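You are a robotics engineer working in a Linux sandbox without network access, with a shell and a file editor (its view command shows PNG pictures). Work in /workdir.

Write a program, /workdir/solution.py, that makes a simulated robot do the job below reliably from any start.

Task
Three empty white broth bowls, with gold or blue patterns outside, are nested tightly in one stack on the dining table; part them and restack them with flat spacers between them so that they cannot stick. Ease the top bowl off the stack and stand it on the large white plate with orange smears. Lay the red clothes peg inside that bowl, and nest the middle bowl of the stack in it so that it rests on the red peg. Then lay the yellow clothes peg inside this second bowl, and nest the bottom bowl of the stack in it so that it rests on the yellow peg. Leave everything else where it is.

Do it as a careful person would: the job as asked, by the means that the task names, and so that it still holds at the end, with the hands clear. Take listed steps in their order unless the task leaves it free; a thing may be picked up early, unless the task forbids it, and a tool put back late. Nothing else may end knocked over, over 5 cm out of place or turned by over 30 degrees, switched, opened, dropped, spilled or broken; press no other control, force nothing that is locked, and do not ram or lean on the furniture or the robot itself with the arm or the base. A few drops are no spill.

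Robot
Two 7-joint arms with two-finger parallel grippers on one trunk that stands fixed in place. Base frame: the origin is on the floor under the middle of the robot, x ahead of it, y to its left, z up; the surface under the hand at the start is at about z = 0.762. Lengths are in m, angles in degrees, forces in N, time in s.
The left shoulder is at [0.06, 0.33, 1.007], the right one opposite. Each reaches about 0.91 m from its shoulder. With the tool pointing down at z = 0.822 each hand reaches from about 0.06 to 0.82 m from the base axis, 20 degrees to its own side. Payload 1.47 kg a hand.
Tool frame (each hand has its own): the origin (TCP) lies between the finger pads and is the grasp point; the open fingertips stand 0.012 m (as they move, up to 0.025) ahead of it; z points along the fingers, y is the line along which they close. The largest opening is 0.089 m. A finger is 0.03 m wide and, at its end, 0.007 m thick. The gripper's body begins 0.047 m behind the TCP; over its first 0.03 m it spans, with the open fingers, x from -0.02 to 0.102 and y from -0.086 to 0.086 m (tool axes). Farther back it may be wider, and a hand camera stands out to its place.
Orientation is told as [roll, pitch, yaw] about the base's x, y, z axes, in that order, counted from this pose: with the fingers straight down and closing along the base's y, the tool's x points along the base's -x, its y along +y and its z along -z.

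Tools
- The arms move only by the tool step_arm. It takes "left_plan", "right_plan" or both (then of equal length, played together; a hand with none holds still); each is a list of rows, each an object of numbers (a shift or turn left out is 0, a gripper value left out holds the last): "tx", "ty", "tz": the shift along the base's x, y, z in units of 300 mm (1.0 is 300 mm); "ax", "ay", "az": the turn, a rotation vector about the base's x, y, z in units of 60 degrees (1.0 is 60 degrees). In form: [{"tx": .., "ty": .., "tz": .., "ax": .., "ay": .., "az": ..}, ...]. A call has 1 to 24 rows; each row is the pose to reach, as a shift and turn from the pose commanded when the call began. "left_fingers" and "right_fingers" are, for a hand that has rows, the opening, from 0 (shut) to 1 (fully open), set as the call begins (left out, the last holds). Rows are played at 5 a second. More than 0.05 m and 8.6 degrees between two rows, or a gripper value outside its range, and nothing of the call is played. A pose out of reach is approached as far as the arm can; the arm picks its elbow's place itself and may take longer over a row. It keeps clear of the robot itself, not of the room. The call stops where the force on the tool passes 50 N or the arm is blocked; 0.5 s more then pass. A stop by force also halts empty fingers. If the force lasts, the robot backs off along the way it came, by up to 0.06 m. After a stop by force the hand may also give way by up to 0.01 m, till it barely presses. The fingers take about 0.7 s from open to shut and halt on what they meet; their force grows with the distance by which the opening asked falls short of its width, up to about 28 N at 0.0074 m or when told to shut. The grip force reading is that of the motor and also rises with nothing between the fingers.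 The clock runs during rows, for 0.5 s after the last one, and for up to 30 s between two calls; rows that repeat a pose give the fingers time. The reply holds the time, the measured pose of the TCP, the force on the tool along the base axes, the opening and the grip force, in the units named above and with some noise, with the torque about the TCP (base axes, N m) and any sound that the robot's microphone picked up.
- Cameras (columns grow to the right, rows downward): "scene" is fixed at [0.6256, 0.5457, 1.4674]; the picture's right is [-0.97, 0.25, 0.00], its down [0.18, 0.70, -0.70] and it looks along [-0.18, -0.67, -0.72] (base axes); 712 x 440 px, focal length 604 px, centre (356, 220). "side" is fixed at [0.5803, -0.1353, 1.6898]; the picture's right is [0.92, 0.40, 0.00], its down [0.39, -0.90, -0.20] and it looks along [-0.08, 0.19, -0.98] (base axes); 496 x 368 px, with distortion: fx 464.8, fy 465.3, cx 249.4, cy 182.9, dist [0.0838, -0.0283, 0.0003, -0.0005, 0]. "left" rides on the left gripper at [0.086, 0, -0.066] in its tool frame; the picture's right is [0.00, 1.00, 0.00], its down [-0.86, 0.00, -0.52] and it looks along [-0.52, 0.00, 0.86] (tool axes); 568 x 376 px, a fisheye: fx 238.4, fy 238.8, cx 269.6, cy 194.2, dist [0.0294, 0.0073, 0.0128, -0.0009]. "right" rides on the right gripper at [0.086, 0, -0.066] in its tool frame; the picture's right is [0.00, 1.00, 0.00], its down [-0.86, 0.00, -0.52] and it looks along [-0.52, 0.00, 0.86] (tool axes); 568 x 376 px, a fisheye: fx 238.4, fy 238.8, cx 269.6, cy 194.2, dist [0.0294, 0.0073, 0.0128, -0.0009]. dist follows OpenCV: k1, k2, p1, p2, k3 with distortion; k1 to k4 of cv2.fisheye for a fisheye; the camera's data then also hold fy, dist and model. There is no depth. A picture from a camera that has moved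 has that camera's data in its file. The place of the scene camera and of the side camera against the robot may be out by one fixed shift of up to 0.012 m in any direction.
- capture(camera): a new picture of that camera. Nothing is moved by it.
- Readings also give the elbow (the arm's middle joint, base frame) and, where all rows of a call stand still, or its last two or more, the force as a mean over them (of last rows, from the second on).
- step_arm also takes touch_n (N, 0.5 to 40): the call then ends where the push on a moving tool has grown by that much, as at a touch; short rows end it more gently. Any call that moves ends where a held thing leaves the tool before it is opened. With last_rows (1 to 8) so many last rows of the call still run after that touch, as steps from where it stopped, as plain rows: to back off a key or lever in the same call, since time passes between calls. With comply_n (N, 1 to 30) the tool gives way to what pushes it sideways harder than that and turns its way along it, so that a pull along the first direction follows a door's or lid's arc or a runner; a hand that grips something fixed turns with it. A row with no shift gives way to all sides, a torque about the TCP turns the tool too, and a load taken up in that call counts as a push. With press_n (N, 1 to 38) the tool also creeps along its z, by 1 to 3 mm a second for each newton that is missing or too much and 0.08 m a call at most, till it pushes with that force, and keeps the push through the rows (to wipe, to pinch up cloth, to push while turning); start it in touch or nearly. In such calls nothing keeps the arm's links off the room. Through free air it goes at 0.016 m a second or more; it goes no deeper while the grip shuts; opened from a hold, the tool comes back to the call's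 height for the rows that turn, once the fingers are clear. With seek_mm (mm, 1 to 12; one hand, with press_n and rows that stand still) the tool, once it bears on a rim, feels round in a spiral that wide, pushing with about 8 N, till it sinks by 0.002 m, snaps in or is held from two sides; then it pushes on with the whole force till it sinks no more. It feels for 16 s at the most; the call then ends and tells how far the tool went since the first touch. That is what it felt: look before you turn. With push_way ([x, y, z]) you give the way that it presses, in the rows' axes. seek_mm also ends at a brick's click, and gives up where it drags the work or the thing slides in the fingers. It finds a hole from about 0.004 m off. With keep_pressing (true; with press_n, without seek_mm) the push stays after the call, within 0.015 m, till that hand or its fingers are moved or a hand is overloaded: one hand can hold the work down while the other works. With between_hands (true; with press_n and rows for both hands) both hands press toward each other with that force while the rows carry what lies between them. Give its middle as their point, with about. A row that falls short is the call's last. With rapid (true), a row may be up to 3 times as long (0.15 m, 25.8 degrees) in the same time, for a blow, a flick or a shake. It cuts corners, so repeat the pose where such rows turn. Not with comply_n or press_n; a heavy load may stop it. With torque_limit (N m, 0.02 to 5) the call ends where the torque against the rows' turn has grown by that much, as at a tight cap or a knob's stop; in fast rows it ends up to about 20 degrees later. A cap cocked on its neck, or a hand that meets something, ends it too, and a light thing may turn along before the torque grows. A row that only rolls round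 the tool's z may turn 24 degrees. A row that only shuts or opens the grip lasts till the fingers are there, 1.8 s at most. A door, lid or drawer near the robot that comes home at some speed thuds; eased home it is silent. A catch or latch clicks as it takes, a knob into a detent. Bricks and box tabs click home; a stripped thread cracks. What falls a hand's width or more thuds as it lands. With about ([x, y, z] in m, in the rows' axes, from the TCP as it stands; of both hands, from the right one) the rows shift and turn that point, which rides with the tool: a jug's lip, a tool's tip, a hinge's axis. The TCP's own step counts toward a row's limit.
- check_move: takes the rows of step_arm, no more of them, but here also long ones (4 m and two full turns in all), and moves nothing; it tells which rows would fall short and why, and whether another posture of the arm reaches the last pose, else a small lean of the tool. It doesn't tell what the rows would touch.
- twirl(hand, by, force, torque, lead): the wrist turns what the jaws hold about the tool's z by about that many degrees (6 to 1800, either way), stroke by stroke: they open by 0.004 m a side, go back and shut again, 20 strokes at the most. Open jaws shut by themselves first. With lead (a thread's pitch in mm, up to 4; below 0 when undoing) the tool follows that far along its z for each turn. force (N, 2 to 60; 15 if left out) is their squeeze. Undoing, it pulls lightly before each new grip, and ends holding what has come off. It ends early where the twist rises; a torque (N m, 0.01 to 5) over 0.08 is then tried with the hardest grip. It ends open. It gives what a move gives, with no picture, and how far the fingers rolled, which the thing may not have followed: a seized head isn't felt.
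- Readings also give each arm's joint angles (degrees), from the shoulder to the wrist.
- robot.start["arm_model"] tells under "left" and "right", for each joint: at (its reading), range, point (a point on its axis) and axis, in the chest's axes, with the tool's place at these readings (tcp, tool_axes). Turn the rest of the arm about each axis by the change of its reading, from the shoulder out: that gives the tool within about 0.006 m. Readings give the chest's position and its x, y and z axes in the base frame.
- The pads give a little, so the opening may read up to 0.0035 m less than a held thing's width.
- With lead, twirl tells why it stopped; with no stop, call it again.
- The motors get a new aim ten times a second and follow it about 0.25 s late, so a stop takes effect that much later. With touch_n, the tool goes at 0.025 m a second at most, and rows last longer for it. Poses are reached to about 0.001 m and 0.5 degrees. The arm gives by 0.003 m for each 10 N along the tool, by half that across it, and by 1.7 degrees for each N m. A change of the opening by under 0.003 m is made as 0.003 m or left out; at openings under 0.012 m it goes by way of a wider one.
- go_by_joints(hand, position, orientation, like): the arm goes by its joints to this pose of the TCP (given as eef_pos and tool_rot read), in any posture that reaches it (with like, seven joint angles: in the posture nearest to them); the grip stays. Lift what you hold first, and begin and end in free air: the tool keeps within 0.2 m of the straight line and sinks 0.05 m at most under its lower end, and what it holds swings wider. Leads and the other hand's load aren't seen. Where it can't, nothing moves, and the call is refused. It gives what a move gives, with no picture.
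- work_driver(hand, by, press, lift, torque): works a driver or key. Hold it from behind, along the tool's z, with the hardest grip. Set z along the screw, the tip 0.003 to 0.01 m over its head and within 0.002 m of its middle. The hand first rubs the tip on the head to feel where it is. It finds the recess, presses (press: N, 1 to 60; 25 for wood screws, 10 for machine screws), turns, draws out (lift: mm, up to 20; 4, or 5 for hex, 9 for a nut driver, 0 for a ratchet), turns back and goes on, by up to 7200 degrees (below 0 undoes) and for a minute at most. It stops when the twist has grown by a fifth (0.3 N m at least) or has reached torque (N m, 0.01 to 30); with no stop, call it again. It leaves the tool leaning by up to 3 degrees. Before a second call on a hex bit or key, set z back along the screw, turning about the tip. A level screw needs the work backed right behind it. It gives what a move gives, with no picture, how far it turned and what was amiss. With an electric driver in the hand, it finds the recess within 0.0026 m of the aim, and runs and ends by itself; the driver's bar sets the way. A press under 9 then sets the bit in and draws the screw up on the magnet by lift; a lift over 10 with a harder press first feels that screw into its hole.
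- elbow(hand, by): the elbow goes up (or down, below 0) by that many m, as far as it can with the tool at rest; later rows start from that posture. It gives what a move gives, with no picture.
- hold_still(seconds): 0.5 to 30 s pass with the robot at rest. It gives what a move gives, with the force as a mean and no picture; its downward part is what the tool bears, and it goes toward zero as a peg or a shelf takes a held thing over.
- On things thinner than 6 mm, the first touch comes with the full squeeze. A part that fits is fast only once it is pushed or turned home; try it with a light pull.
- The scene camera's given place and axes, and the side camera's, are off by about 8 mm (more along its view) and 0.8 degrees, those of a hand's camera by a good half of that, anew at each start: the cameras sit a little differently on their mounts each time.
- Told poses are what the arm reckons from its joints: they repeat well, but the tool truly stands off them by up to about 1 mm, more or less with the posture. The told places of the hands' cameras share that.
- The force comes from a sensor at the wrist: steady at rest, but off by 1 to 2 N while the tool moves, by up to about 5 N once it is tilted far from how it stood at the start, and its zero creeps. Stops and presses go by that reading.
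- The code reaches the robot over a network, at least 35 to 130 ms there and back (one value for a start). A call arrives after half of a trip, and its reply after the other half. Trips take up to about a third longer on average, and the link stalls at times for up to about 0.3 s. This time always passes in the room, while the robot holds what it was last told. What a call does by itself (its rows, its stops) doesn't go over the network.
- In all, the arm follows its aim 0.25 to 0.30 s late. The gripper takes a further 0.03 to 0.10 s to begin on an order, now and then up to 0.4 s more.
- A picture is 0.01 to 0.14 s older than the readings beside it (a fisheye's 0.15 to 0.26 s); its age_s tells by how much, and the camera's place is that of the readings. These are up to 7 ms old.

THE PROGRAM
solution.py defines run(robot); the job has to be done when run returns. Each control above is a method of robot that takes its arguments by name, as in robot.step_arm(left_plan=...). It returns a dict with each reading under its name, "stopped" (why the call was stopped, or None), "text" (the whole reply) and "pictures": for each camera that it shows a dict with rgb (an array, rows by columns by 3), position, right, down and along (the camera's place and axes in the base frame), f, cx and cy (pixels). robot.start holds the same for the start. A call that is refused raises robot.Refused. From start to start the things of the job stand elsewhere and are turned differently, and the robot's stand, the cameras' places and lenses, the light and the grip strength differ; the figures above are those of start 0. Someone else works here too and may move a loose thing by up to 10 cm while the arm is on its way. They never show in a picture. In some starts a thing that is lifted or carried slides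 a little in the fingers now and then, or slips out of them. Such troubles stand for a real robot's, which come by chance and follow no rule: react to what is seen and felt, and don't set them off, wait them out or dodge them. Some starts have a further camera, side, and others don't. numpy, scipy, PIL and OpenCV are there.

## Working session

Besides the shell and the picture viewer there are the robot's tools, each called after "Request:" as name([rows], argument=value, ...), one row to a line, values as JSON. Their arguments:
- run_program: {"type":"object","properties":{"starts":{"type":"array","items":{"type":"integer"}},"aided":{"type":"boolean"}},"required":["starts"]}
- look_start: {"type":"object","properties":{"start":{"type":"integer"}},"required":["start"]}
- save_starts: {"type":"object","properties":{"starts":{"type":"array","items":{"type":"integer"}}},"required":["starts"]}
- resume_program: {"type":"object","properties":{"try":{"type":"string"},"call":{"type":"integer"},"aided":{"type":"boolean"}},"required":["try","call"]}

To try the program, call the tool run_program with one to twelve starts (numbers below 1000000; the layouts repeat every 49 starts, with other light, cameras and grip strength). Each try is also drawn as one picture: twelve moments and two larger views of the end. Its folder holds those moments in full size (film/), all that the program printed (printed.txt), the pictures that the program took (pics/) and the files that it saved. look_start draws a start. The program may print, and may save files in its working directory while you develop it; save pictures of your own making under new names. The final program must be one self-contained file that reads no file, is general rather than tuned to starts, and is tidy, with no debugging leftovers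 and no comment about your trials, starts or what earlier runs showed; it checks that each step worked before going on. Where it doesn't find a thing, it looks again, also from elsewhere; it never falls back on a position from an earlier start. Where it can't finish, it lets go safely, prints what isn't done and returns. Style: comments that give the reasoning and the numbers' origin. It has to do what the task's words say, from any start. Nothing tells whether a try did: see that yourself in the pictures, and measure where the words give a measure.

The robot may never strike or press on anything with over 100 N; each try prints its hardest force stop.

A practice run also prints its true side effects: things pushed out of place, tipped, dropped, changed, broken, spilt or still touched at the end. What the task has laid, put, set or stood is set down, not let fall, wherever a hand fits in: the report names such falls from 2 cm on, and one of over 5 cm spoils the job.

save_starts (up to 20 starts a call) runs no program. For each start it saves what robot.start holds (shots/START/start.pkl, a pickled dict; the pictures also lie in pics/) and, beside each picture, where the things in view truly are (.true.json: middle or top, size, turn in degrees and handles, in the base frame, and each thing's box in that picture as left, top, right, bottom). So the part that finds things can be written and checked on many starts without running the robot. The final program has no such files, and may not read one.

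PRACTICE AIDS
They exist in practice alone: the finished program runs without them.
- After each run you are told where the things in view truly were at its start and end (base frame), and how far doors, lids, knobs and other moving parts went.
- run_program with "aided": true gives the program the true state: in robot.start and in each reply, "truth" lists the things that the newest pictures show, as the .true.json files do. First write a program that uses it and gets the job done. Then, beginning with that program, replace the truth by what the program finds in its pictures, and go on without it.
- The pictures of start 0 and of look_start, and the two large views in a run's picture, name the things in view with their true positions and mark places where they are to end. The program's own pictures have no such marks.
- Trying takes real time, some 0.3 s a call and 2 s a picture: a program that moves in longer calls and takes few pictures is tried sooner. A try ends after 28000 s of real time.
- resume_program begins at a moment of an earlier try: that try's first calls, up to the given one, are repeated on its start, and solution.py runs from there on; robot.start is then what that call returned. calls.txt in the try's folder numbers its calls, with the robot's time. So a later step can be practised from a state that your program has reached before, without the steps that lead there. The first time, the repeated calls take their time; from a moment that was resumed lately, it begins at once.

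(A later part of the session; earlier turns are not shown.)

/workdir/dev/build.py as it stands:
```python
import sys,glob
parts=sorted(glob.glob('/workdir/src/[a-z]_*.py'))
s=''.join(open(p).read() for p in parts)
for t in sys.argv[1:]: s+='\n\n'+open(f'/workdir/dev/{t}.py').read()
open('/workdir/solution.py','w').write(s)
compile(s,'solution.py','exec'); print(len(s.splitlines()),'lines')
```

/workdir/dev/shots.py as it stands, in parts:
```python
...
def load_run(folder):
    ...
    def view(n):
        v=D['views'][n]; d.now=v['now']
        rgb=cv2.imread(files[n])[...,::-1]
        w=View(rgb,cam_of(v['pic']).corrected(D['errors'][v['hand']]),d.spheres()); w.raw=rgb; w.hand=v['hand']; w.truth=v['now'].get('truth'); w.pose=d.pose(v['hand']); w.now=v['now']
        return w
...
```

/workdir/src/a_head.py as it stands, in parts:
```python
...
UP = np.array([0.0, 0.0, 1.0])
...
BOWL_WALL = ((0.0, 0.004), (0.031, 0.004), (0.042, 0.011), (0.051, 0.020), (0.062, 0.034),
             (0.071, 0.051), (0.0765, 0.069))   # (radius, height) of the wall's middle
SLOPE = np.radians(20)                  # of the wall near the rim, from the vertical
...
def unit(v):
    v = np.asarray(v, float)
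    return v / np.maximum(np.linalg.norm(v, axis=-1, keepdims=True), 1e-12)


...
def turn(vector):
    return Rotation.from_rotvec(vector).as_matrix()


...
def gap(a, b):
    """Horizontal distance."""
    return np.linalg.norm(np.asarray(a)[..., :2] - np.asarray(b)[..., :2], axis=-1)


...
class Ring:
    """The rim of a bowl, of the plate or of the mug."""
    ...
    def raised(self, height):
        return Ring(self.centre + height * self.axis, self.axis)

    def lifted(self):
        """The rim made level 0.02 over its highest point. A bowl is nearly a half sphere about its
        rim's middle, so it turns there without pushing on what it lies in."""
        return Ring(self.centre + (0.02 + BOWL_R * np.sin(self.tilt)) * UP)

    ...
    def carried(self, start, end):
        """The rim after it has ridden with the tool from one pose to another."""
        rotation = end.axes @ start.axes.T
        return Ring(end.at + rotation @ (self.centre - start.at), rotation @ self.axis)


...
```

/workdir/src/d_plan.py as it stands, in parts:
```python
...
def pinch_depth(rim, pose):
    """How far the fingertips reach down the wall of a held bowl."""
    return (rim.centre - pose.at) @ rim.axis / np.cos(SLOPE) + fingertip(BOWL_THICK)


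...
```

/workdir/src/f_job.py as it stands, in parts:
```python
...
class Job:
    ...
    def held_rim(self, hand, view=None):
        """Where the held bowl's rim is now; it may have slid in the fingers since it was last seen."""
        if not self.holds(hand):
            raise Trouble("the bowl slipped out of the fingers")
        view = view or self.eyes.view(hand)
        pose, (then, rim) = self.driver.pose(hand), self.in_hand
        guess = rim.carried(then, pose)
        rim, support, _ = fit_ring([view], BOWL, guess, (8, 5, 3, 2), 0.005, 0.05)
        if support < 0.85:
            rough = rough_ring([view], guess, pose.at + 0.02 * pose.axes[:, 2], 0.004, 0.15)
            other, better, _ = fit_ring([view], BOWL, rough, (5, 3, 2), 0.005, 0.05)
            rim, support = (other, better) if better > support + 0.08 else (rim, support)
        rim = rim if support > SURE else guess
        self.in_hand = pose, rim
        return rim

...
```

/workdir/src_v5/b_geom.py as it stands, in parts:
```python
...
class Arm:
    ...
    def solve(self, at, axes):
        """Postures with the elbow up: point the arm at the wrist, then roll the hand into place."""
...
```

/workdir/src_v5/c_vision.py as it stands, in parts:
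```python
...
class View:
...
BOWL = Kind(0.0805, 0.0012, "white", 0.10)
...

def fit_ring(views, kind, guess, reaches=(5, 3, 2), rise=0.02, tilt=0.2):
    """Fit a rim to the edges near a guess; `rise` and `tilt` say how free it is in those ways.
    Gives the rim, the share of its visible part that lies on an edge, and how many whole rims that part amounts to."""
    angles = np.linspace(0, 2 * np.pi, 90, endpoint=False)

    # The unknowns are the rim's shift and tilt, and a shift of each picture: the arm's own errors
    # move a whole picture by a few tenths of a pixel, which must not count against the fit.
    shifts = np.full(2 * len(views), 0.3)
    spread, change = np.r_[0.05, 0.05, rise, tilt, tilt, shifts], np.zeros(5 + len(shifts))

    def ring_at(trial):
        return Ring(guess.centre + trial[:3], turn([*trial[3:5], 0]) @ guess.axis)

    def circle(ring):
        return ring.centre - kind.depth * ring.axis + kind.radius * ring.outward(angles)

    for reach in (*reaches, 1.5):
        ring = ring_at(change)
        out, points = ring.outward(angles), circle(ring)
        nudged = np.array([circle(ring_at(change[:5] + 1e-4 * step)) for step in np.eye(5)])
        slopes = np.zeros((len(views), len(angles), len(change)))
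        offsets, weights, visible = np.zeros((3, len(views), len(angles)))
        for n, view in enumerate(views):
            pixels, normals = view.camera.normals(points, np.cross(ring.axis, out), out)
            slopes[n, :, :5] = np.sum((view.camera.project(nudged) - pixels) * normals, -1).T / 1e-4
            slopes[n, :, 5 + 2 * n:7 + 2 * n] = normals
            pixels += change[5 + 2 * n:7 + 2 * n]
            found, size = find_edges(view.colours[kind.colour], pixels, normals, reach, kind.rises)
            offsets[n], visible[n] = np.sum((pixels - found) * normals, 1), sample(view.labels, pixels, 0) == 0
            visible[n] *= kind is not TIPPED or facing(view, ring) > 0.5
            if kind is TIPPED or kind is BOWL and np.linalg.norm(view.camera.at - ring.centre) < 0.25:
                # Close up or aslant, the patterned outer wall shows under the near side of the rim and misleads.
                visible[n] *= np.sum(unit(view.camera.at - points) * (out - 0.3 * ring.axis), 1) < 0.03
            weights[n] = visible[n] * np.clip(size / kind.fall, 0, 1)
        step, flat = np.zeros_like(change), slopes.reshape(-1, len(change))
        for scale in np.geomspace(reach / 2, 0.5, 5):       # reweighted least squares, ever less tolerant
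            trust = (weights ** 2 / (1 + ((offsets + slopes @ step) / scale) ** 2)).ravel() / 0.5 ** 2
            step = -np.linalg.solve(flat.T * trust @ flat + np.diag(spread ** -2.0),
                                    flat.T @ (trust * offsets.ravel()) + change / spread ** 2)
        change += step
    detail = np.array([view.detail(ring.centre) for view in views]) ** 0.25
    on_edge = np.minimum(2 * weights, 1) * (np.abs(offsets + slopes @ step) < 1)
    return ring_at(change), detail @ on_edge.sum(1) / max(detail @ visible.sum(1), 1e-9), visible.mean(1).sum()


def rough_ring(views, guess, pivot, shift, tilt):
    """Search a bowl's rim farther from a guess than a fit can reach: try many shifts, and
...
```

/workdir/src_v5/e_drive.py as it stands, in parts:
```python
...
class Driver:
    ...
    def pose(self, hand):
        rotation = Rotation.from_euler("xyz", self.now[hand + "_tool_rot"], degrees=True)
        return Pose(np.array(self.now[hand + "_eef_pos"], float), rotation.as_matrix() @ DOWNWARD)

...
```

View /tmp/m.png

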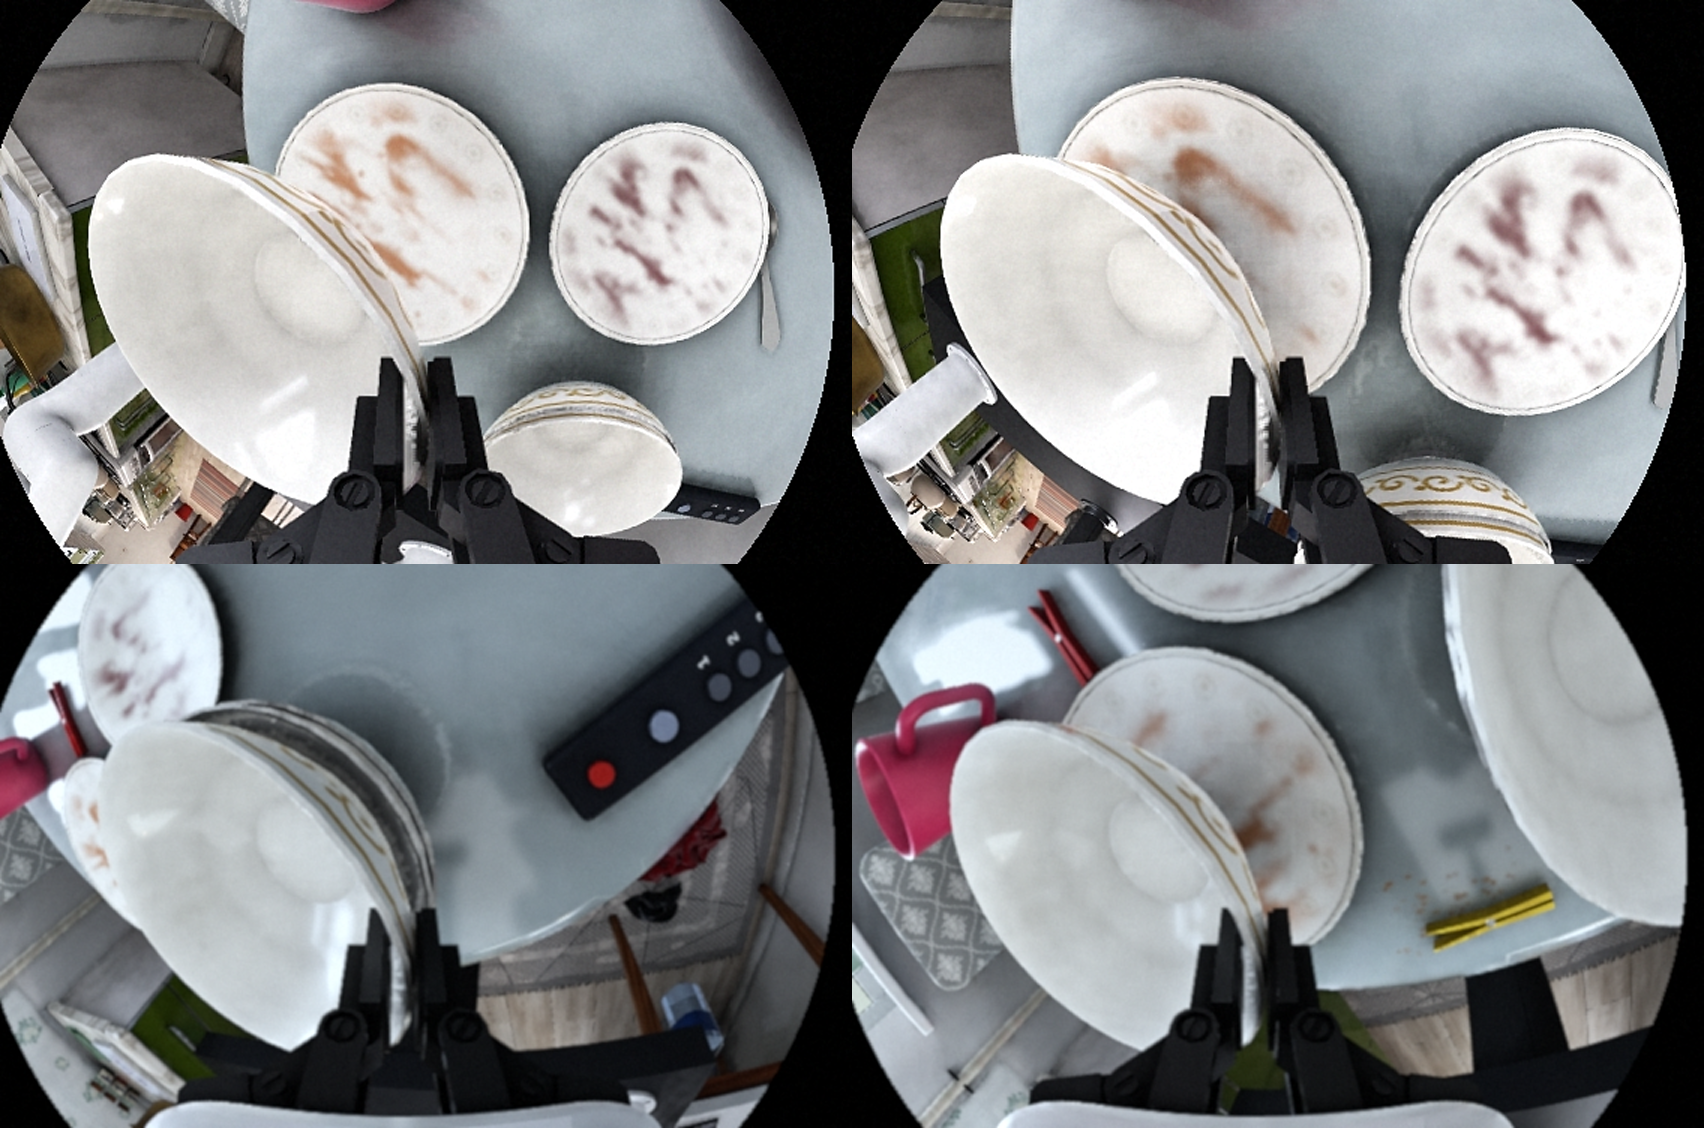

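```bash
cd /workdir && python - <<'EOF'
def sub(path, old, new, n=1):
    s=open(path).read(); assert s.count(old)==n, (path, old, s.count(old)); open(path,'w').write(s.replace(old,new))
A,C,F='src/a_head.py','src/c_vision.py','src/f_job.py'
sub(A,'''    def lifted(self):''','''    def wall_gap(self, point):
        """How far a point near a bowl's rim lies outside the middle of its wall."""
        height = (point - self.centre) @ self.axis
        return np.linalg.norm(point - self.raised(height).centre) - BOWL_WALL[-1][0] - height * np.tan(SLOPE)

    def lifted(self):''')
sub(C,'''def fit_ring(views, kind, guess, reaches=(5, 3, 2), rise=0.02, tilt=0.2):
    """Fit a rim to the edges near a guess; `rise` and `tilt` say how free it is in those ways.
    Gives the rim, the share of its visible part that lies on an edge, and how many whole rims that part amounts to."""
''','''def fit_ring(views, kind, guess, reaches=(5, 3, 2), rise=0.02, tilt=0.2, pinch=None):
    """Fit a rim to the edges near a guess; `rise` and `tilt` say how free it is in those ways, and the
    wall of a held bowl passes through the `pinch`. Gives the rim, the share of its visible part that
    lies on an edge, and how many whole rims that part amounts to."""
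''')
sub(C,'''        nudged = np.array([circle(ring_at(change[:5] + 1e-4 * step)) for step in np.eye(5)])
''','''        rings = [ring_at(change[:5] + 1e-4 * step) for step in np.eye(5)]
        nudged, stiffness, pull = np.array([*map(circle, rings)]), np.diag(spread ** -2.0), change / spread ** 2
        if pinch is not None:           # to within 0.001
            slope = np.r_[[(each.wall_gap(pinch) - ring.wall_gap(pinch)) / 1e-4 for each in rings], 0 * shifts] / 0.001
            stiffness, pull = stiffness + np.outer(slope, slope), pull + slope * ring.wall_gap(pinch) / 0.001
''')
sub(C,'''            step = -np.linalg.solve(flat.T * trust @ flat + np.diag(spread ** -2.0),
                                    flat.T @ (trust * offsets.ravel()) + change / spread ** 2)
''','''            step = -np.linalg.solve(flat.T * trust @ flat + stiffness, flat.T @ (trust * offsets.ravel()) + pull)
''')
EOF
cat > /tmp/t.py <<'EOF'
import sys; sys.path.insert(0,'/workdir/dev')
from shots import *
from multiprocessing import Pool
def one(run):
    out=[]
    try: D,view,n=load_run(run)
    except Exception as e: return out
    rng=np.random.default_rng(1)
    for k,V in enumerate(D['views']):
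        w=V['now'][V['hand']+'_width']
        if not 0.006<w<0.0095 or not V['now'].get('truth'): continue
        v=view(k); T=[t for t in v.truth if t['name']=='broth bowl']
        t=min(T,key=lambda t:np.linalg.norm(np.array(t['centre'])+0.0365*UP-v.pose.at)+0.001*-t['centre'][2]) if T else None
        t=max([t for t in T if gap(t['centre'],v.pose.at)<0.1],key=lambda t:t['centre'][2],default=None)
        if t is None or t['tilt']>1: continue
        g=Ring(np.array(t['centre'])+0.0365*UP); P=v.pose.at+0.02*v.pose.axes[:,2]
        dep=pinch_depth(g,v.pose); rad=unit((P-g.centre)*[1,1,0])
        R=turn(rng.normal(size=3)*0.02); g2=Ring(P+R@(g.centre-P)+rng.normal()*0.0015*v.pose.axes[:,2],R@UP)
        e=[]
        for pinch in (None,P):
            r,s,_=fit_ring([v],BOWL,g2,(8,5,3,2),0.005,0.05,pinch); d=r.centre-g.centre
            e+=[1000*d@rad,1000*d@np.cross(UP,rad),1000*d[2],np.degrees(r.tilt),s]
        out.append([dep*1000,1000*g.wall_gap(P),*e])
    return out
runs=sorted(glob.glob('runs/02[0-5]_start*'))
with Pool(8) as p: E=np.array([x for o in p.map(one,runs) for x in o])
for lo,hi in ((0,12),(12,22),(22,45)):
    e=E[(E[:,0]>lo)&(E[:,0]<=hi)]; print(lo,hi,len(e)); print(' mean',e.mean(0)); print(' std ',e.std(0)); print(' max ',np.abs(e).max(0))
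EOF
nproc; time python /tmp/t.py
```

```text
2
0 12 173
 mean [ 9.51 -0.26 -0.36 -0.17  0.34  1.04  0.82 -0.56 -0.18  0.26  0.95  0.82]
 std  [1.52 0.67 2.57 2.02 2.07 1.2  0.21 1.07 1.87 1.89 1.06 0.2 ]
 max  [11.98  2.15 13.66 11.4  16.2   7.74  1.    5.47  8.54 15.5   6.86  1.  ]
12 22 96
 mean [13.29  0.43 -0.21 -0.32  0.26  1.18  0.83 -0.26 -0.39  0.15  1.12  0.83]
 std  [1.   0.64 3.12 2.04 1.88 1.25 0.2  1.25 1.9  2.   1.13 0.2 ]
 max  [16.34  2.17 18.35  8.28  8.18  7.56  1.    4.51  7.44 10.67  7.01  1.  ]
22 45 4
 mean [27.49  0.62 -1.1  -0.74  0.05  0.86  0.96 -0.32 -0.7   0.2   0.84  0.94]
 std  [0.3  0.46 1.45 0.55 0.65 0.4  0.03 0.46 0.59 0.94 0.42 0.01]
 max  [27.73  1.22  3.47  1.39  1.02  1.45  1.    0.89  1.38  1.73  1.46  0.96]
real	0m21.047s
user	0m37.578s
sys	0m0.812s
```

```bash
cd /workdir && cat >> /tmp/t.py <<'EOF'
for c,name in ((2,'free'),(7,'pinch')):
  for lo,hi in ((0,0.6),(0.6,0.7),(0.7,0.85),(0.85,1.01)):
    e=E[(E[:,c+4]>lo)&(E[:,c+4]<=hi)][:,c:c+4]; print(name,lo,hi,len(e),'rms',np.sqrt((e**2).mean(0)),'max',np.abs(e).max(0))
EOF
python /tmp/t.py | tail -8
python - <<'EOF'
def sub(path, old, new, n=1):
    s=open(path).read(); assert s.count(old)==n, (path, old, s.count(old)); open(path,'w').write(s.replace(old,new))
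F='/workdir/src/f_job.py'
sub(F,'''        guess = rim.carried(then, pose)
        rim, support, _ = fit_ring([view], BOWL, guess, (8, 5, 3, 2), 0.005, 0.05)
        if support < 0.85:
            rough = rough_ring([view], guess, pose.at + 0.02 * pose.axes[:, 2], 0.004, 0.15)
            other, better, _ = fit_ring([view], BOWL, rough, (5, 3, 2), 0.005, 0.05)
''','''        guess, pinch = rim.carried(then, pose), pose.at + 0.02 * pose.axes[:, 2]
        rim, support, _ = fit_ring([view], BOWL, guess, (8, 5, 3, 2), 0.005, 0.05, pinch)
        if support < 0.85:
            rough = rough_ring([view], guess, pinch, 0.004, 0.15)
            other, better, _ = fit_ring([view], BOWL, rough, (5, 3, 2), 0.005, 0.05, pinch)
''')
EOF
```

```text
free 0 0.6 32 rms [4.27 3.69 4.86 3.84] max [13.66 11.4  16.2   7.74]
free 0.6 0.7 10 rms [7.37 3.62 2.76 2.45] max [18.35  8.28  6.19  6.45]
free 0.7 0.85 72 rms [1.99 1.46 1.05 0.97] max [9.87 3.93 3.78 3.41]
free 0.85 1.01 159 rms [2.1  1.59 1.11 0.88] max [13.41  3.97  7.34  2.31]
pinch 0 0.6 33 rms [1.8  3.09 4.99 3.56] max [ 5.47  8.54 15.5   7.01]
pinch 0.6 0.7 7 rms [0.97 3.86 1.85 1.39] max [1.38 7.44 3.01 2.06]
pinch 0.7 0.85 74 rms [0.97 1.43 0.89 0.9 ] max [3.55 3.92 3.69 2.64]
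pinch 0.85 1.01 159 rms [1.19 1.59 0.85 0.81] max [2.84 3.97 2.74 1.92]
```

```bash
cd /workdir && python dev/build.py dbg
```

```text
1990 lines
```

Request:
run_program(starts=[14,35,37,40,43,45], aided=true)

```text
start 14: the program ran to its end; ended at 634 s after 390 calls; force stops 0; side effects: none; picture: runs/027_start14/film.png
truly, at the start (base frame, m): broth bowl middle [0.59, -0.12, 0.821], turned -90.0 degrees; plate middle [0.61, 0.105, 0.771], turned -90.0 degrees; clothes peg middle [0.87, 0.251, 0.766], turned 81.0 degrees; broth bowl middle [0.59, -0.12, 0.81], turned -90.0 degrees; clothes peg middle [0.477, -0.014, 0.766], turned -20.0 degrees; broth bowl middle [0.59, -0.12, 0.798], turned -90.0 degrees; mug middle [0.753, 0.207, 0.815], turned -80.0 degrees; remote power button middle [0.586, -0.28, 0.781], slid to -0.0 (shut 0.0, open 0.002); remote channel button middle [0.605, -0.316, 0.781], slid to -0.0 (shut 0.0, open 0.002); saucer middle [0.735, -0.035, 0.771], turned -90.0 degrees; remote control middle [0.615, -0.335, 0.77], turned 28.0 degrees; remote number one button middle [0.62, -0.348, 0.781], slid to -0.0 (shut 0.0, open 0.002)
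truly, at the end (base frame, m): broth bowl middle [0.61, 0.105, 0.802], turned -85.0 degrees; plate middle [0.61, 0.105, 0.771], turned -90.0 degrees; clothes peg middle [0.61, 0.107, 0.784], turned 83.0 degrees; broth bowl middle [0.609, 0.108, 0.825], turned -90.0 degrees; clothes peg middle [0.61, 0.106, 0.805], turned 28.0 degrees; broth bowl middle [0.611, 0.106, 0.846], turned -90.0 degrees; remote channel button middle [0.605, -0.316, 0.781], slid to -0.0 (shut 0.0, open 0.002); remote number one button middle [0.62, -0.348, 0.781], slid to -0.0 (shut 0.0, open 0.002); remote power button middle [0.586, -0.28, 0.781], slid to -0.0 (shut 0.0, open 0.002); remote number two button middle [0.63, -0.367, 0.781], slid to -0.0 (shut 0.0, open 0.002); remote number three button middle [0.639, -0.386, 0.781], slid to -0.0 (shut 0.0, open 0.002); remote control middle [0.615, -0.335, 0.77], turned 28.0 degrees; mug middle [0.753, 0.207, 0.815], turned -80.0 degrees
truly, parts that move: remote power button slides from 0 (shut) to 2 (open) mm: -0 at the start, -0 to -0 on the way, -0 at the end; remote channel button slides from 0 (shut) to 2 (open) mm: -0 at the start, -0 to -0 on the way, -0 at the end; remote number one button slides from 0 (shut) to 2 (open) mm: -0 at the start, -0 to -0 on the way, -0 at the end; remote number two button slides from 0 (shut) to 2 (open) mm: -0 at the start, -0 to -0 on the way, -0 at the end; remote number three button slides from 0 (shut) to 2 (open) mm: -0 at the start, -0 to -0 on the way, -0 at the end
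While trying to stand the top bowl on the plate: the load slipped out of the fingers.
Done: the three bowls stand on the plate with a peg between each pair.

start 35: the program ran to its end; ended at 589 s after 340 calls; force stops 0; side effects: none; picture: runs/027_start35/film.png
truly, at the start (base frame, m): broth bowl middle [0.59, -0.12, 0.821], turned -90.0 degrees; plate middle [0.61, 0.105, 0.771], turned -90.0 degrees; clothes peg middle [0.872, 0.234, 0.766], turned -4.0 degrees; broth bowl middle [0.59, -0.12, 0.81], turned -90.0 degrees; clothes peg middle [0.475, -0.011, 0.766], turned -6.0 degrees; broth bowl middle [0.59, -0.12, 0.798], turned -90.0 degrees; remote power button middle [0.586, -0.28, 0.781], slid to -0.0 (shut 0.0, open 0.002); remote channel button middle [0.605, -0.316, 0.781], slid to -0.0 (shut 0.0, open 0.002); remote number one button middle [0.62, -0.348, 0.781], slid to -0.0 (shut 0.0, open 0.002); remote control middle [0.615, -0.335, 0.77], turned 28.0 degrees; remote number two button middle [0.63, -0.367, 0.781], slid to -0.0 (shut 0.0, open 0.002); remote number three button middle [0.639, -0.386, 0.781], slid to -0.0 (shut 0.0, open 0.002); mug middle [0.753, 0.207, 0.815], turned -80.0 degrees; saucer middle [0.735, -0.035, 0.771], turned -90.0 degrees
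truly, at the end (base frame, m): broth bowl middle [0.612, 0.103, 0.802], turned -92.0 degrees; plate middle [0.61, 0.105, 0.771], turned -90.0 degrees; clothes peg middle [0.613, 0.103, 0.783], turned 52.0 degrees; broth bowl middle [0.612, 0.103, 0.824], turned -89.0 degrees; clothes peg middle [0.611, 0.1, 0.804], turned -8.0 degrees; broth bowl middle [0.611, 0.101, 0.845], turned -89.0 degrees; remote channel button middle [0.605, -0.316, 0.781], slid to -0.0 (shut 0.0, open 0.002); remote number one button middle [0.62, -0.348, 0.781], slid to -0.0 (shut 0.0, open 0.002); remote power button middle [0.586, -0.28, 0.781], slid to -0.0 (shut 0.0, open 0.002); remote number two button middle [0.63, -0.367, 0.781], slid to -0.0 (shut 0.0, open 0.002); remote number three button middle [0.639, -0.386, 0.781], slid to -0.0 (shut 0.0, open 0.002); remote control middle [0.615, -0.335, 0.77], turned 28.0 degrees; mug middle [0.753, 0.207, 0.815], turned -80.0 degrees
truly, parts that move: remote power button slides from 0 (shut) to 2 (open) mm: -0 at the start, -0 to -0 on the way, -0 at the end; remote channel button slides from 0 (shut) to 2 (open) mm: -0 at the start, -0 to -0 on the way, -0 at the end; remote number one button slides from 0 (shut) to 2 (open) mm: -0 at the start, -0 to -0 on the way, -0 at the end; remote number two button slides from 0 (shut) to 2 (open) mm: -0 at the start, -0 to -0 on the way, -0 at the end; remote number three button slides from 0 (shut) to 2 (open) mm: -0 at the start, -0 to -0 on the way, -0 at the end
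Done: the three bowls stand on the plate with a peg between each pair.

start 37: the program ran to its end; ended at 637 s after 379 calls; force stops 0; side effects: none; picture: runs/027_start37/film.png
truly, at the start (base frame, m): broth bowl middle [0.49, -0.12, 0.821], turned -90.0 degrees; plate middle [0.51, 0.105, 0.771], turned -90.0 degrees; clothes peg middle [0.729, 0.163, 0.766], turned 176.0 degrees; broth bowl middle [0.49, -0.12, 0.81], turned -90.0 degrees; clothes peg middle [0.38, 0.01, 0.766], turned -90.0 degrees; broth bowl middle [0.49, -0.12, 0.798], turned -90.0 degrees; remote power button middle [0.486, -0.28, 0.781], slid to -0.0 (shut 0.0, open 0.002); remote channel button middle [0.505, -0.316, 0.781], slid to -0.0 (shut 0.0, open 0.002); remote number one button middle [0.52, -0.348, 0.781], slid to -0.0 (shut 0.0, open 0.002); remote control middle [0.515, -0.335, 0.77], turned 28.0 degrees; remote number two button middle [0.53, -0.367, 0.781], slid to -0.0 (shut 0.0, open 0.002); remote number three button middle [0.539, -0.385, 0.781], slid to -0.0 (shut 0.0, open 0.002); mug middle [0.653, 0.207, 0.815], turned -80.0 degrees; saucer middle [0.635, -0.035, 0.771], turned -90.0 degrees; teaspoon middle [0.68, -0.119, 0.765], turned -20.0 degrees
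truly, at the end (base frame, m): broth bowl middle [0.512, 0.106, 0.802], turned -108.0 degrees; plate middle [0.51, 0.105, 0.771], turned -90.0 degrees; clothes peg middle [0.514, 0.104, 0.782], turned -144.0 degrees; broth bowl middle [0.513, 0.106, 0.823], turned -72.0 degrees; clothes peg middle [0.514, 0.106, 0.804], turned -147.0 degrees; broth bowl middle [0.513, 0.107, 0.845], turned -111.0 degrees; remote number one button middle [0.52, -0.348, 0.781], slid to -0.0 (shut 0.0, open 0.002); remote number two button middle [0.53, -0.367, 0.781], slid to -0.0 (shut 0.0, open 0.002); remote number three button middle [0.539, -0.385, 0.781], slid to -0.0 (shut 0.0, open 0.002); remote channel button middle [0.505, -0.316, 0.781], slid to -0.0 (shut 0.0, open 0.002); remote control middle [0.515, -0.335, 0.77], turned 28.0 degrees; remote power button middle [0.486, -0.28, 0.781], slid to -0.0 (shut 0.0, open 0.002); mug middle [0.653, 0.207, 0.815], turned -80.0 degrees; teaspoon middle [0.68, -0.119, 0.765], turned -20.0 degrees
truly, parts that move: remote power button slides from 0 (shut) to 2 (open) mm: -0 at the start, -0 to -0 on the way, -0 at the end; remote channel button slides from 0 (shut) to 2 (open) mm: -0 at the start, -0 to -0 on the way, -0 at the end; remote number one button slides from 0 (shut) to 2 (open) mm: -0 at the start, -0 to -0 on the way, -0 at the end; remote number two button slides from 0 (shut) to 2 (open) mm: -0 at the start, -0 to -0 on the way, -0 at the end; remote number three button slides from 0 (shut) to 2 (open) mm: -0 at the start, -0 to -0 on the way, -0 at the end
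While trying to stand the top bowl on the plate: the bowl slipped out of the fingers.
While trying to stand the top bowl on the plate: the bowl slipped out of the fingers.
Done: the three bowls stand on the plate with a peg between each pair.

start 40: the program ran to its end; ended at 502 s after 314 calls; force stops 0; side effects: none; picture: runs/027_start40/film.png
truly, at the start (base frame, m): broth bowl middle [0.59, -0.12, 0.821], turned -90.0 degrees; plate middle [0.61, 0.105, 0.771], turned -90.0 degrees; clothes peg middle [0.918, 0.247, 0.766], turned 72.0 degrees; broth bowl middle [0.59, -0.12, 0.81], turned -90.0 degrees; clothes peg middle [0.474, -0.06, 0.766], turned 32.0 degrees; broth bowl middle [0.59, -0.12, 0.798], turned -90.0 degrees; remote power button middle [0.586, -0.28, 0.781], slid to -0.0 (shut 0.0, open 0.002); remote channel button middle [0.605, -0.316, 0.781], slid to -0.0 (shut 0.0, open 0.002); remote control middle [0.615, -0.335, 0.77], turned 28.0 degrees; remote number one button middle [0.62, -0.348, 0.781], slid to -0.0 (shut 0.0, open 0.002); remote number two button middle [0.63, -0.367, 0.781], slid to -0.0 (shut 0.0, open 0.002); remote number three button middle [0.639, -0.386, 0.781], slid to -0.0 (shut 0.0, open 0.002); mug middle [0.753, 0.207, 0.815], turned -80.0 degrees; saucer middle [0.735, -0.035, 0.771], turned -90.0 degrees; teaspoon middle [0.78, -0.119, 0.765], turned -20.0 degrees
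truly, at the end (base frame, m): broth bowl middle [0.611, 0.104, 0.802], turned -90.0 degrees; plate middle [0.61, 0.105, 0.771], turned -90.0 degrees; clothes peg middle [0.613, 0.102, 0.782], turned 35.0 degrees; broth bowl middle [0.612, 0.104, 0.823], turned -90.0 degrees; clothes peg middle [0.609, 0.103, 0.803], turned 18.0 degrees; broth bowl middle [0.61, 0.108, 0.843], turned -92.0 degrees; remote channel button middle [0.605, -0.316, 0.781], slid to -0.0 (shut 0.0, open 0.002); remote number one button middle [0.62, -0.348, 0.781], slid to -0.0 (shut 0.0, open 0.002); remote power button middle [0.586, -0.28, 0.781], slid to -0.0 (shut 0.0, open 0.002); remote number two button middle [0.63, -0.367, 0.781], slid to -0.0 (shut 0.0, open 0.002); remote number three button middle [0.639, -0.386, 0.781], slid to -0.0 (shut 0.0, open 0.002); remote control middle [0.615, -0.335, 0.77], turned 28.0 degrees; mug middle [0.753, 0.207, 0.815], turned -80.0 degrees
truly, parts that move: remote power button slides from 0 (shut) to 2 (open) mm: -0 at the start, -0 to -0 on the way, -0 at the end; remote channel button slides from 0 (shut) to 2 (open) mm: -0 at the start, -0 to -0 on the way, -0 at the end; remote number one button slides from 0 (shut) to 2 (open) mm: -0 at the start, -0 to -0 on the way, -0 at the end; remote number two button slides from 0 (shut) to 2 (open) mm: -0 at the start, -0 to -0 on the way, -0 at the end; remote number three button slides from 0 (shut) to 2 (open) mm: -0 at the start, -0 to -0 on the way, -0 at the end
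Done: the three bowls stand on the plate with a peg between each pair.

start 43: the program ran to its end; ended at 642 s after 366 calls; force stops 0; side effects: none; picture: runs/027_start43/film.png
truly, at the start (base frame, m): broth bowl middle [0.59, -0.12, 0.821], turned -90.0 degrees; plate middle [0.61, 0.105, 0.771], turned -90.0 degrees; clothes peg middle [0.88, 0.187, 0.766], turned 38.0 degrees; broth bowl middle [0.59, -0.12, 0.81], turned -90.0 degrees; clothes peg middle [0.471, -0.051, 0.766], turned 148.0 degrees; broth bowl middle [0.59, -0.12, 0.798], turned -90.0 degrees; mug middle [0.753, 0.207, 0.815], turned -80.0 degrees; remote power button middle [0.586, -0.28, 0.781], slid to -0.0 (shut 0.0, open 0.002); remote channel button middle [0.605, -0.316, 0.781], slid to -0.0 (shut 0.0, open 0.002); remote number one button middle [0.62, -0.348, 0.781], slid to -0.0 (shut 0.0, open 0.002); remote control middle [0.615, -0.335, 0.77], turned 28.0 degrees; remote number two button middle [0.63, -0.367, 0.781], slid to -0.0 (shut 0.0, open 0.002); remote number three button middle [0.639, -0.386, 0.781], slid to -0.0 (shut 0.0, open 0.002); saucer middle [0.735, -0.035, 0.771], turned -90.0 degrees
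truly, at the end (base frame, m): broth bowl middle [0.615, 0.104, 0.802], turned -95.0 degrees; plate middle [0.61, 0.105, 0.771], turned -90.0 degrees; clothes peg middle [0.614, 0.104, 0.784], turned 36.0 degrees; broth bowl middle [0.615, 0.105, 0.825], turned -105.0 degrees; clothes peg middle [0.615, 0.103, 0.806], turned 116.0 degrees; broth bowl middle [0.617, 0.106, 0.847], turned -96.0 degrees; remote channel button middle [0.605, -0.316, 0.781], slid to -0.0 (shut 0.0, open 0.002); remote number one button middle [0.62, -0.348, 0.781], slid to -0.0 (shut 0.0, open 0.002); remote power button middle [0.586, -0.28, 0.781], slid to -0.0 (shut 0.0, open 0.002); remote number two button middle [0.63, -0.367, 0.781], slid to -0.0 (shut 0.0, open 0.002); remote number three button middle [0.639, -0.386, 0.781], slid to -0.0 (shut 0.0, open 0.002); remote control middle [0.615, -0.335, 0.77], turned 28.0 degrees; mug middle [0.753, 0.207, 0.815], turned -80.0 degrees
truly, parts that move: remote power button slides from 0 (shut) to 2 (open) mm: -0 at the start, -0 to -0 on the way, -0 at the end; remote channel button slides from 0 (shut) to 2 (open) mm: -0 at the start, -0 to -0 on the way, -0 at the end; remote number one button slides from 0 (shut) to 2 (open) mm: -0 at the start, -0 to -0 on the way, -0 at the end; remote number two button slides from 0 (shut) to 2 (open) mm: -0 at the start, -0 to -0 on the way, -0 at the end; remote number three button slides from 0 (shut) to 2 (open) mm: -0 at the start, -0 to -0 on the way, -0 at the end
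Done: the three bowls stand on the plate with a peg between each pair.

start 45: the program ran to its end; ended at 446 s after 282 calls; force stops 0; side effects: none; picture: runs/027_start45/film.png
truly, at the start (base frame, m): broth bowl middle [0.59, -0.12, 0.821], turned -90.0 degrees; plate middle [0.61, 0.105, 0.771], turned -90.0 degrees; clothes peg middle [0.756, 0.08, 0.766], turned -62.0 degrees; broth bowl middle [0.59, -0.12, 0.81], turned -90.0 degrees; clothes peg middle [0.482, -0.035, 0.766], turned -180.0 degrees; broth bowl middle [0.59, -0.12, 0.798], turned -90.0 degrees; remote power button middle [0.586, -0.28, 0.781], slid to -0.0 (shut 0.0, open 0.002); remote channel button middle [0.605, -0.316, 0.781], slid to -0.0 (shut 0.0, open 0.002); remote control middle [0.615, -0.335, 0.77], turned 28.0 degrees; remote number one button middle [0.62, -0.348, 0.781], slid to -0.0 (shut 0.0, open 0.002); remote number two button middle [0.63, -0.367, 0.781], slid to -0.0 (shut 0.0, open 0.002); remote number three button middle [0.639, -0.386, 0.781], slid to -0.0 (shut 0.0, open 0.002); mug middle [0.753, 0.207, 0.815], turned -80.0 degrees; saucer middle [0.735, -0.035, 0.771], turned -90.0 degrees; teaspoon middle [0.78, -0.119, 0.765], turned -20.0 degrees
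truly, at the end (base frame, m): broth bowl middle [0.61, 0.105, 0.802], turned -90.0 degrees; plate middle [0.61, 0.105, 0.771], turned -90.0 degrees; clothes peg middle [0.61, 0.104, 0.784], turned -72.0 degrees; broth bowl middle [0.61, 0.107, 0.824], turned -89.0 degrees; clothes peg middle [0.611, 0.108, 0.805], turned -161.0 degrees; broth bowl middle [0.611, 0.108, 0.846], turned -88.0 degrees; remote channel button middle [0.605, -0.316, 0.781], slid to -0.0 (shut 0.0, open 0.002); remote number one button middle [0.62, -0.348, 0.781], slid to -0.0 (shut 0.0, open 0.002); remote power button middle [0.586, -0.28, 0.781], slid to -0.0 (shut 0.0, open 0.002); remote number two button middle [0.63, -0.367, 0.781], slid to -0.0 (shut 0.0, open 0.002); remote number three button middle [0.639, -0.386, 0.781], slid to -0.0 (shut 0.0, open 0.002); remote control middle [0.615, -0.335, 0.77], turned 28.0 degrees; mug middle [0.753, 0.207, 0.815], turned -80.0 degrees
truly, parts that move: remote power button slides from 0 (shut) to 2 (open) mm: -0 at the start, -0 to -0 on the way, -0 at the end; remote channel button slides from 0 (shut) to 2 (open) mm: -0 at the start, -0 to -0 on the way, -0 at the end; remote number one button slides from 0 (shut) to 2 (open) mm: -0 at the start, -0 to -0 on the way, -0 at the end; remote number two button slides from 0 (shut) to 2 (open) mm: -0 at the start, -0 to -0 on the way, -0 at the end; remote number three button slides from 0 (shut) to 2 (open) mm: -0 at the start, -0 to -0 on the way, -0 at the end
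Done: the three bowls stand on the plate with a peg between each pair.
```

```bash
cd /workdir && cat > dev/bs.sh <<'EOF'
#!/bin/bash
# compact bowl log: only the moving bowl's truth (the highest or the one nearest the plate)
python - "$@" <<'PY'
import sys,re
for run in sys.argv[1:]:
    print('==',run); peg=False; out=''
    for l in open(run+'/log.txt'):
        if 'MOVE PEG' in l: peg=True
        if re.search('SCENE|MOVE BOWL|END',l): peg=False
        if peg and 'TROUBLE' not in l: continue
        B=re.findall(r'B\[(\d+),(-?\d+),(\d+)\]t([\d.]+)y(-?\d+)',l); k=min(int(step)//2,len(B)-1) if B and 'step' in dir() else 0
        b=B and '(%s,%s,%s t%s)'%B[k][:4]
        if m:=re.search(r'MOVE BOWL step (\d)',l): step=m[1]; out+='\nS'+step
        elif m:=re.search(r'plan (\w) c([\d.]+) cl(\d+).* (-?\d+)\.0 (-?1) ([\d.]+)',l): out+=' %s c%s cl%s a%s f%s d%s'%m.groups()
        elif m:=re.search(r'shut ([\d.]+)',l): out+=' shut%.1f'%(1000*float(m[1]))
        elif m:=re.search(r'depth ([\d.-]+)',l): out+=' d%.0f'%float(m[1])
        elif m:=re.search(r'touch (\S+)',l): out+=' T%s t%s'%(m[1],B[k][3] if B else '')
        elif 'opened' in l: out+=' open t%s'%(B[k][3] if B else '')
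        elif 'carried' in l: out+=' CARRIED'
        elif m:=re.search(r'TROUBLE ([^|]*)',l): out+='\n   TROUBLE '+m[1]+str(b or '')
        elif ' ! ' in l: out+=' !'+re.sub(r' B\[.*','',l.split('!')[1].strip())[:110]
        elif 'END' in l: out+='\n'+re.sub(r' L\[.*','',l.strip())
        elif 'Traceback' in l: out+=' TRACEBACK'
    print(out.strip())
PY
EOF
chmod +x dev/bs.sh; dev/bs.sh runs/027_start*
```

```text
== runs/027_start14
S0 r c5.2 cl24 a234 f1 d0.0085 shut7.7 d9 T11.9 t16 open t4 shut5.9 d30 d30 !right [567,-192,939] [ 0.1 -0.1  0. ] stopped in row 3 (right hand): the held thing left the tool; the command
   TROUBLE the load slipped out of the fingers (593,-115,821 t1)
S0 l c5.5 cl24 a486 f-1 d0.0085 shut7.1 d10 T-3.0 t6 open t6 shut7.1 d25 d25 CARRIED d25 d26 T-0.0 t0 open t0
S2 r c5.1 cl24 a630 f1 d0.0085 shut5.9 open t1 shut7.7 d8 T0.1 t7 open t9 shut8.4 d28 d28 CARRIED d29 d29 T2.2 t8 open t6 shut7.7 d12 T-3.3 t4 open t2
S4 r c1.2 cl24 a640 f1 d0.028 shut8.1 d26 CARRIED d24 d24 T0.3 t4 open t4 shut7.1 d18 T2.4 t1 open t4
634 END 709s real B[610,105,802]t0y-85 B[609,108,825]t3y-90 B[611,106,846]t4y-90 P[610,107,784]h173t3 P[610,106,805]h118t4
== runs/027_start35
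S0 r c5.2 cl24 a234 f1 d0.0085 shut7.9 d9 T-0.1 t8 open t8 shut7.9 d28 d28 CARRIED d29 d29 T-0.3 t0 open t0
S2 r c5.1 cl24 a270 f1 d0.0085 shut7.7 d8 T0.0 t8 open t8 shut7.9 d27 d27 CARRIED d29 d28 T3.0 t7 open t3 shut7.7 d11 T1.5 t0 open t1
S4 r c1.1 cl24 a270 f1 d0.028 shut7.9 d28 CARRIED d28 d29 T1.9 t8 open t6 shut7.7 d14 T2.3 t0 open t6
589 END 694s real B[612,103,802]t0y-92 B[612,103,824]t1y-89 B[611,101,845]t6y-89 P[613,103,783]h142t0 P[611,100,804]h82t6
== runs/027_start37
S0 r c5.1 cl24 a-54 f1 d0.0085 shut7.6 !right [539,-187,893] [ 0.1 -0.5  0.2] stopped in row 7 (right hand): the held thing left the tool; the command
   TROUBLE the bowl slipped out of the fingers (493,-123,823 t5) !right [538,-187,906] [-0.1 -0.4 -0.3] stopped in row 1 (right hand): the held thing left the tool; the command
S0 r c4.5 cl24 a-90 f1 d0.0085 shut7.6 d6 !right [465,-200,908] [ 0.  -0.6  0.1] stopped in row 6 (right hand): the held thing left the tool; the command T-inf t1
   TROUBLE the bowl slipped out of the fingers (488,-119,821 t1)
S0 l c5.4 cl24 a126 f-1 d0.0085 shut3.2 open t2 shut7.6 d11 T8.0 t8 open t10 shut7.6 d26 d26 CARRIED d24 d25 T0.4 t0 open t0
S2 r c5.0 cl24 a288 f1 d0.0085 shut7.6 d6 T-1.5 t9 open t9 shut8.0 d26 d26 CARRIED d28 d28 T-0.4 t7 open t6 shut7.6 d17 T2.4 t0 open t4
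S4 r c1.0 cl24 a288 f1 d0.028 shut8.0 d25 CARRIED d19 d20 T3.7 t2 open t4
636 END 735s real B[512,106,802]t0y-108 B[513,106,823]t5y-72 B[513,107,845]t4y-111 P[514,104,782]h126t6 P[514,106,804]h123t4
== runs/027_start40
S0 r c5.2 cl24 a234 f1 d0.0085 shut7.6 d9 T0.2 t8 open t8 shut8.0 d28 d28 CARRIED d28 d28 T-0.4 t0 open t0
S2 r c5.1 cl24 a270 f1 d0.0085 shut7.6 d8 T0.2 t8 open t8 shut8.5 d28 d28 CARRIED d29 d29 T3.7 t8 open t8 shut7.6 d14 T2.6 t1 open t4
S4 r c1.1 cl24 a270 f1 d0.028 shut8.5 d28 CARRIED d29 d29 T3.4 t8 open t8 shut7.6 d13 T-0.7 t0 open t0
502 END 601s real B[611,104,802]t0y-90 B[612,104,823]t6y-90 B[610,108,843]t0y-92 P[613,102,782]h125t6 P[609,103,803]h108t1
== runs/027_start43
S0 r c5.2 cl24 a234 f1 d0.0085 shut7.6 d7 T-2.4 t7 open t7 shut8.0 d26 d26 CARRIED d23 d23 T-1.3 t0 open t0
S2 r c5.1 cl24 a270 f1 d0.0085 shut7.6 d7 T-1.3 t8 open t8 shut8.0 d28 d28 CARRIED d22 d22 T0.6 t3 open t2 shut4.0 d16 T-0.6 t0 open t0
S4 r c1.2 cl24 a270 f1 d0.028 shut7.6 d27 CARRIED d25 d24 T1.1 t3 open t4 shut6.8 d17 T1.0 t0 open t0
642 END 779s real B[615,104,802]t0y-95 B[615,105,825]t1y-105 B[617,106,847]t0y-96 P[614,104,784]h126t1 P[615,103,806]h26t0
== runs/027_start45
S0 r c5.2 cl24 a234 f1 d0.0085 shut7.5 d7 T-0.9 t7 open t8 shut8.2 d27 d27 CARRIED d27 d26 T-0.4 t0 open t0
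S2 r c5.1 cl24 a270 f1 d0.0085 shut7.5 d8 T-0.5 t8 open t8 shut8.2 d27 d27 CARRIED d28 d29 T2.6 t8 open t8 shut7.5 d17 T0.2 t1 open t2
S4 r c1.1 cl24 a270 f1 d0.028 shut8.2 d26 CARRIED d23 d23 T0.8 t4 open t4 shut7.1 d17 T0.6 t0 open t0
445 END 521s real B[610,105,802]t0y-90 B[610,107,824]t2y-89 B[611,108,846]t0y-88 P[610,104,784]h18t2 P[611,108,805]h109t0
```

```bash
cd /workdir && for f in runs/01[2-9]_start*/log.txt runs/02[0-2]_start*/log.txt; do grep -h " END " $f | python -c "
import sys,re
for l in sys.stdin:
    B=re.findall(r'B\[(\d+),(-?\d+),(\d+)\]t([\d.]+)',l); B.sort(key=lambda b:int(b[2]))
    if len(B)>=3 and int(B[-1][2])>840: print(B[-2][3]+'/'+B[-1][3],end=' ')
"; done; echo; grep -n -A12 "T11.9\|touch 11.9" runs/027_start14/log.txt | sed 's/ P\[.*//' | cut -c1-160; sed -n '/^def rough_ring/,/^def /p' src/c_vision.py; grep -n "rough_ring" src/*.py
```

```text
3/0 2/5 6/1 1/2 1/3 5/2 2/1 0/1 2/2 2/1 7/3 1/2 3/4 3/4 0/1 1/1 2/0 1/1 1/50 0/39 6/1 6/56 7/2 1/51 1/38 1/41 1/39 1/39 3/0 7/2 7/1 1/2 2/1 4/4 3/8 3/5 6/1 1/1 6/4 6/0 2/1 0/0 
13:  56   touch 11.9 F [-0.1  0.4 -2.3] w 0.0084 B[586,-131,831]t16y-71 B[588,-119,810]t0y-78 B[588,-119,798]t0y-79
14-  58   opened B[587,-121,822]t4y-78 B[588,-119,810]t0y-78 B[588,-119,798]t0y-79
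15-  61   shut 0.0059 [-2.3  0.   0.2] B[591,-118,823]t5y-82 B[593,-115,810]t1y-82 B[593,-115,799]t0y-82
16-  64   fit #9 e[-3.9,0.2,28.9]t8.1/12 s0.27 v0.54
17-  64   fit #9 e[-2.4,-3.9,26.5]t14.5/12 s0.28 v0.59
18-       depth 30.3
19-  65   fit #10 e[-3.4,-0.2,29.7]t8.3/12 s0.24 v0.56
20-  65   fit #10 e[-1.8,-2.2,24.3]t13.5/12 s0.23 v0.60
21-       depth 30.3
22-       to r c0.1 cl24 lean20 w27 at[565,45,834]
23-  67   ! right [567,-192,939] [ 0.1 -0.1  0. ] stopped in row 3 (right hand): the held thing left the tool; the commanded pose is now the measured  [] B[593,
24-  67 TROUBLE the load slipped out of the fingers | B[593,-115,821]t1y-84 B[593,-115,810]t0y-84 B[593,-115,798]t0y-84
25-  93 SCENE #11+6 e[-1.3,-0.6,-2.3]t1.8/1 plate e[-1.2,0.4,0.5]t0.0/0 mug [750,224] 278 | B[593,-115,821]t1y-84 B[593,-115,810]t0y-84 B[593,-115,798]t0y-84
def rough_ring(views, guess, pivot, shift, tilt):
    """Search a bowl's rim farther from a guess than a fit can reach: try many shifts, and
    tilts about the pivot, then ever smaller ones round the best."""
    random, best = np.random.default_rng(0), guess
    for share in (1, 0.5, 0.25, 0.12):
        trials = random.normal(size=(1500, 6)) * share * np.repeat([shift, tilt], 3)
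        trials[0] = 0
        rotations = turn(trials[:, 3:])
        centres = pivot + rotations @ (best.centre - pivot) + trials[:, :3]
        out = best.outward(np.linspace(0, 2 * np.pi, 36, endpoint=False)) @ rotations.transpose(0, 2, 1)
        score = 0
        for view in views:
            inner, outer = (view.look(view.colours["white"], centres[:, None] + (BOWL.radius + side) * out)
                            for side in np.array([-1, 1]) * (0.0015 + 0.003 * share))
            falls = np.clip((inner[0] - outer[0]) / BOWL.fall, -0.5, 1)
            score = score + view.detail(guess.centre) ** 0.25 * np.sum(falls * inner[1] * outer[1], 1)
        best = Ring(centres[score.argmax()], rotations[score.argmax()] @ best.axis)
    return best


def find_standing(views, kind, height):
src/c_vision.py:281:def rough_ring(views, guess, pivot, shift, tilt):
src/f_job.py:274:            rough = rough_ring([view], guess, pinch, 0.004, 0.15)
```

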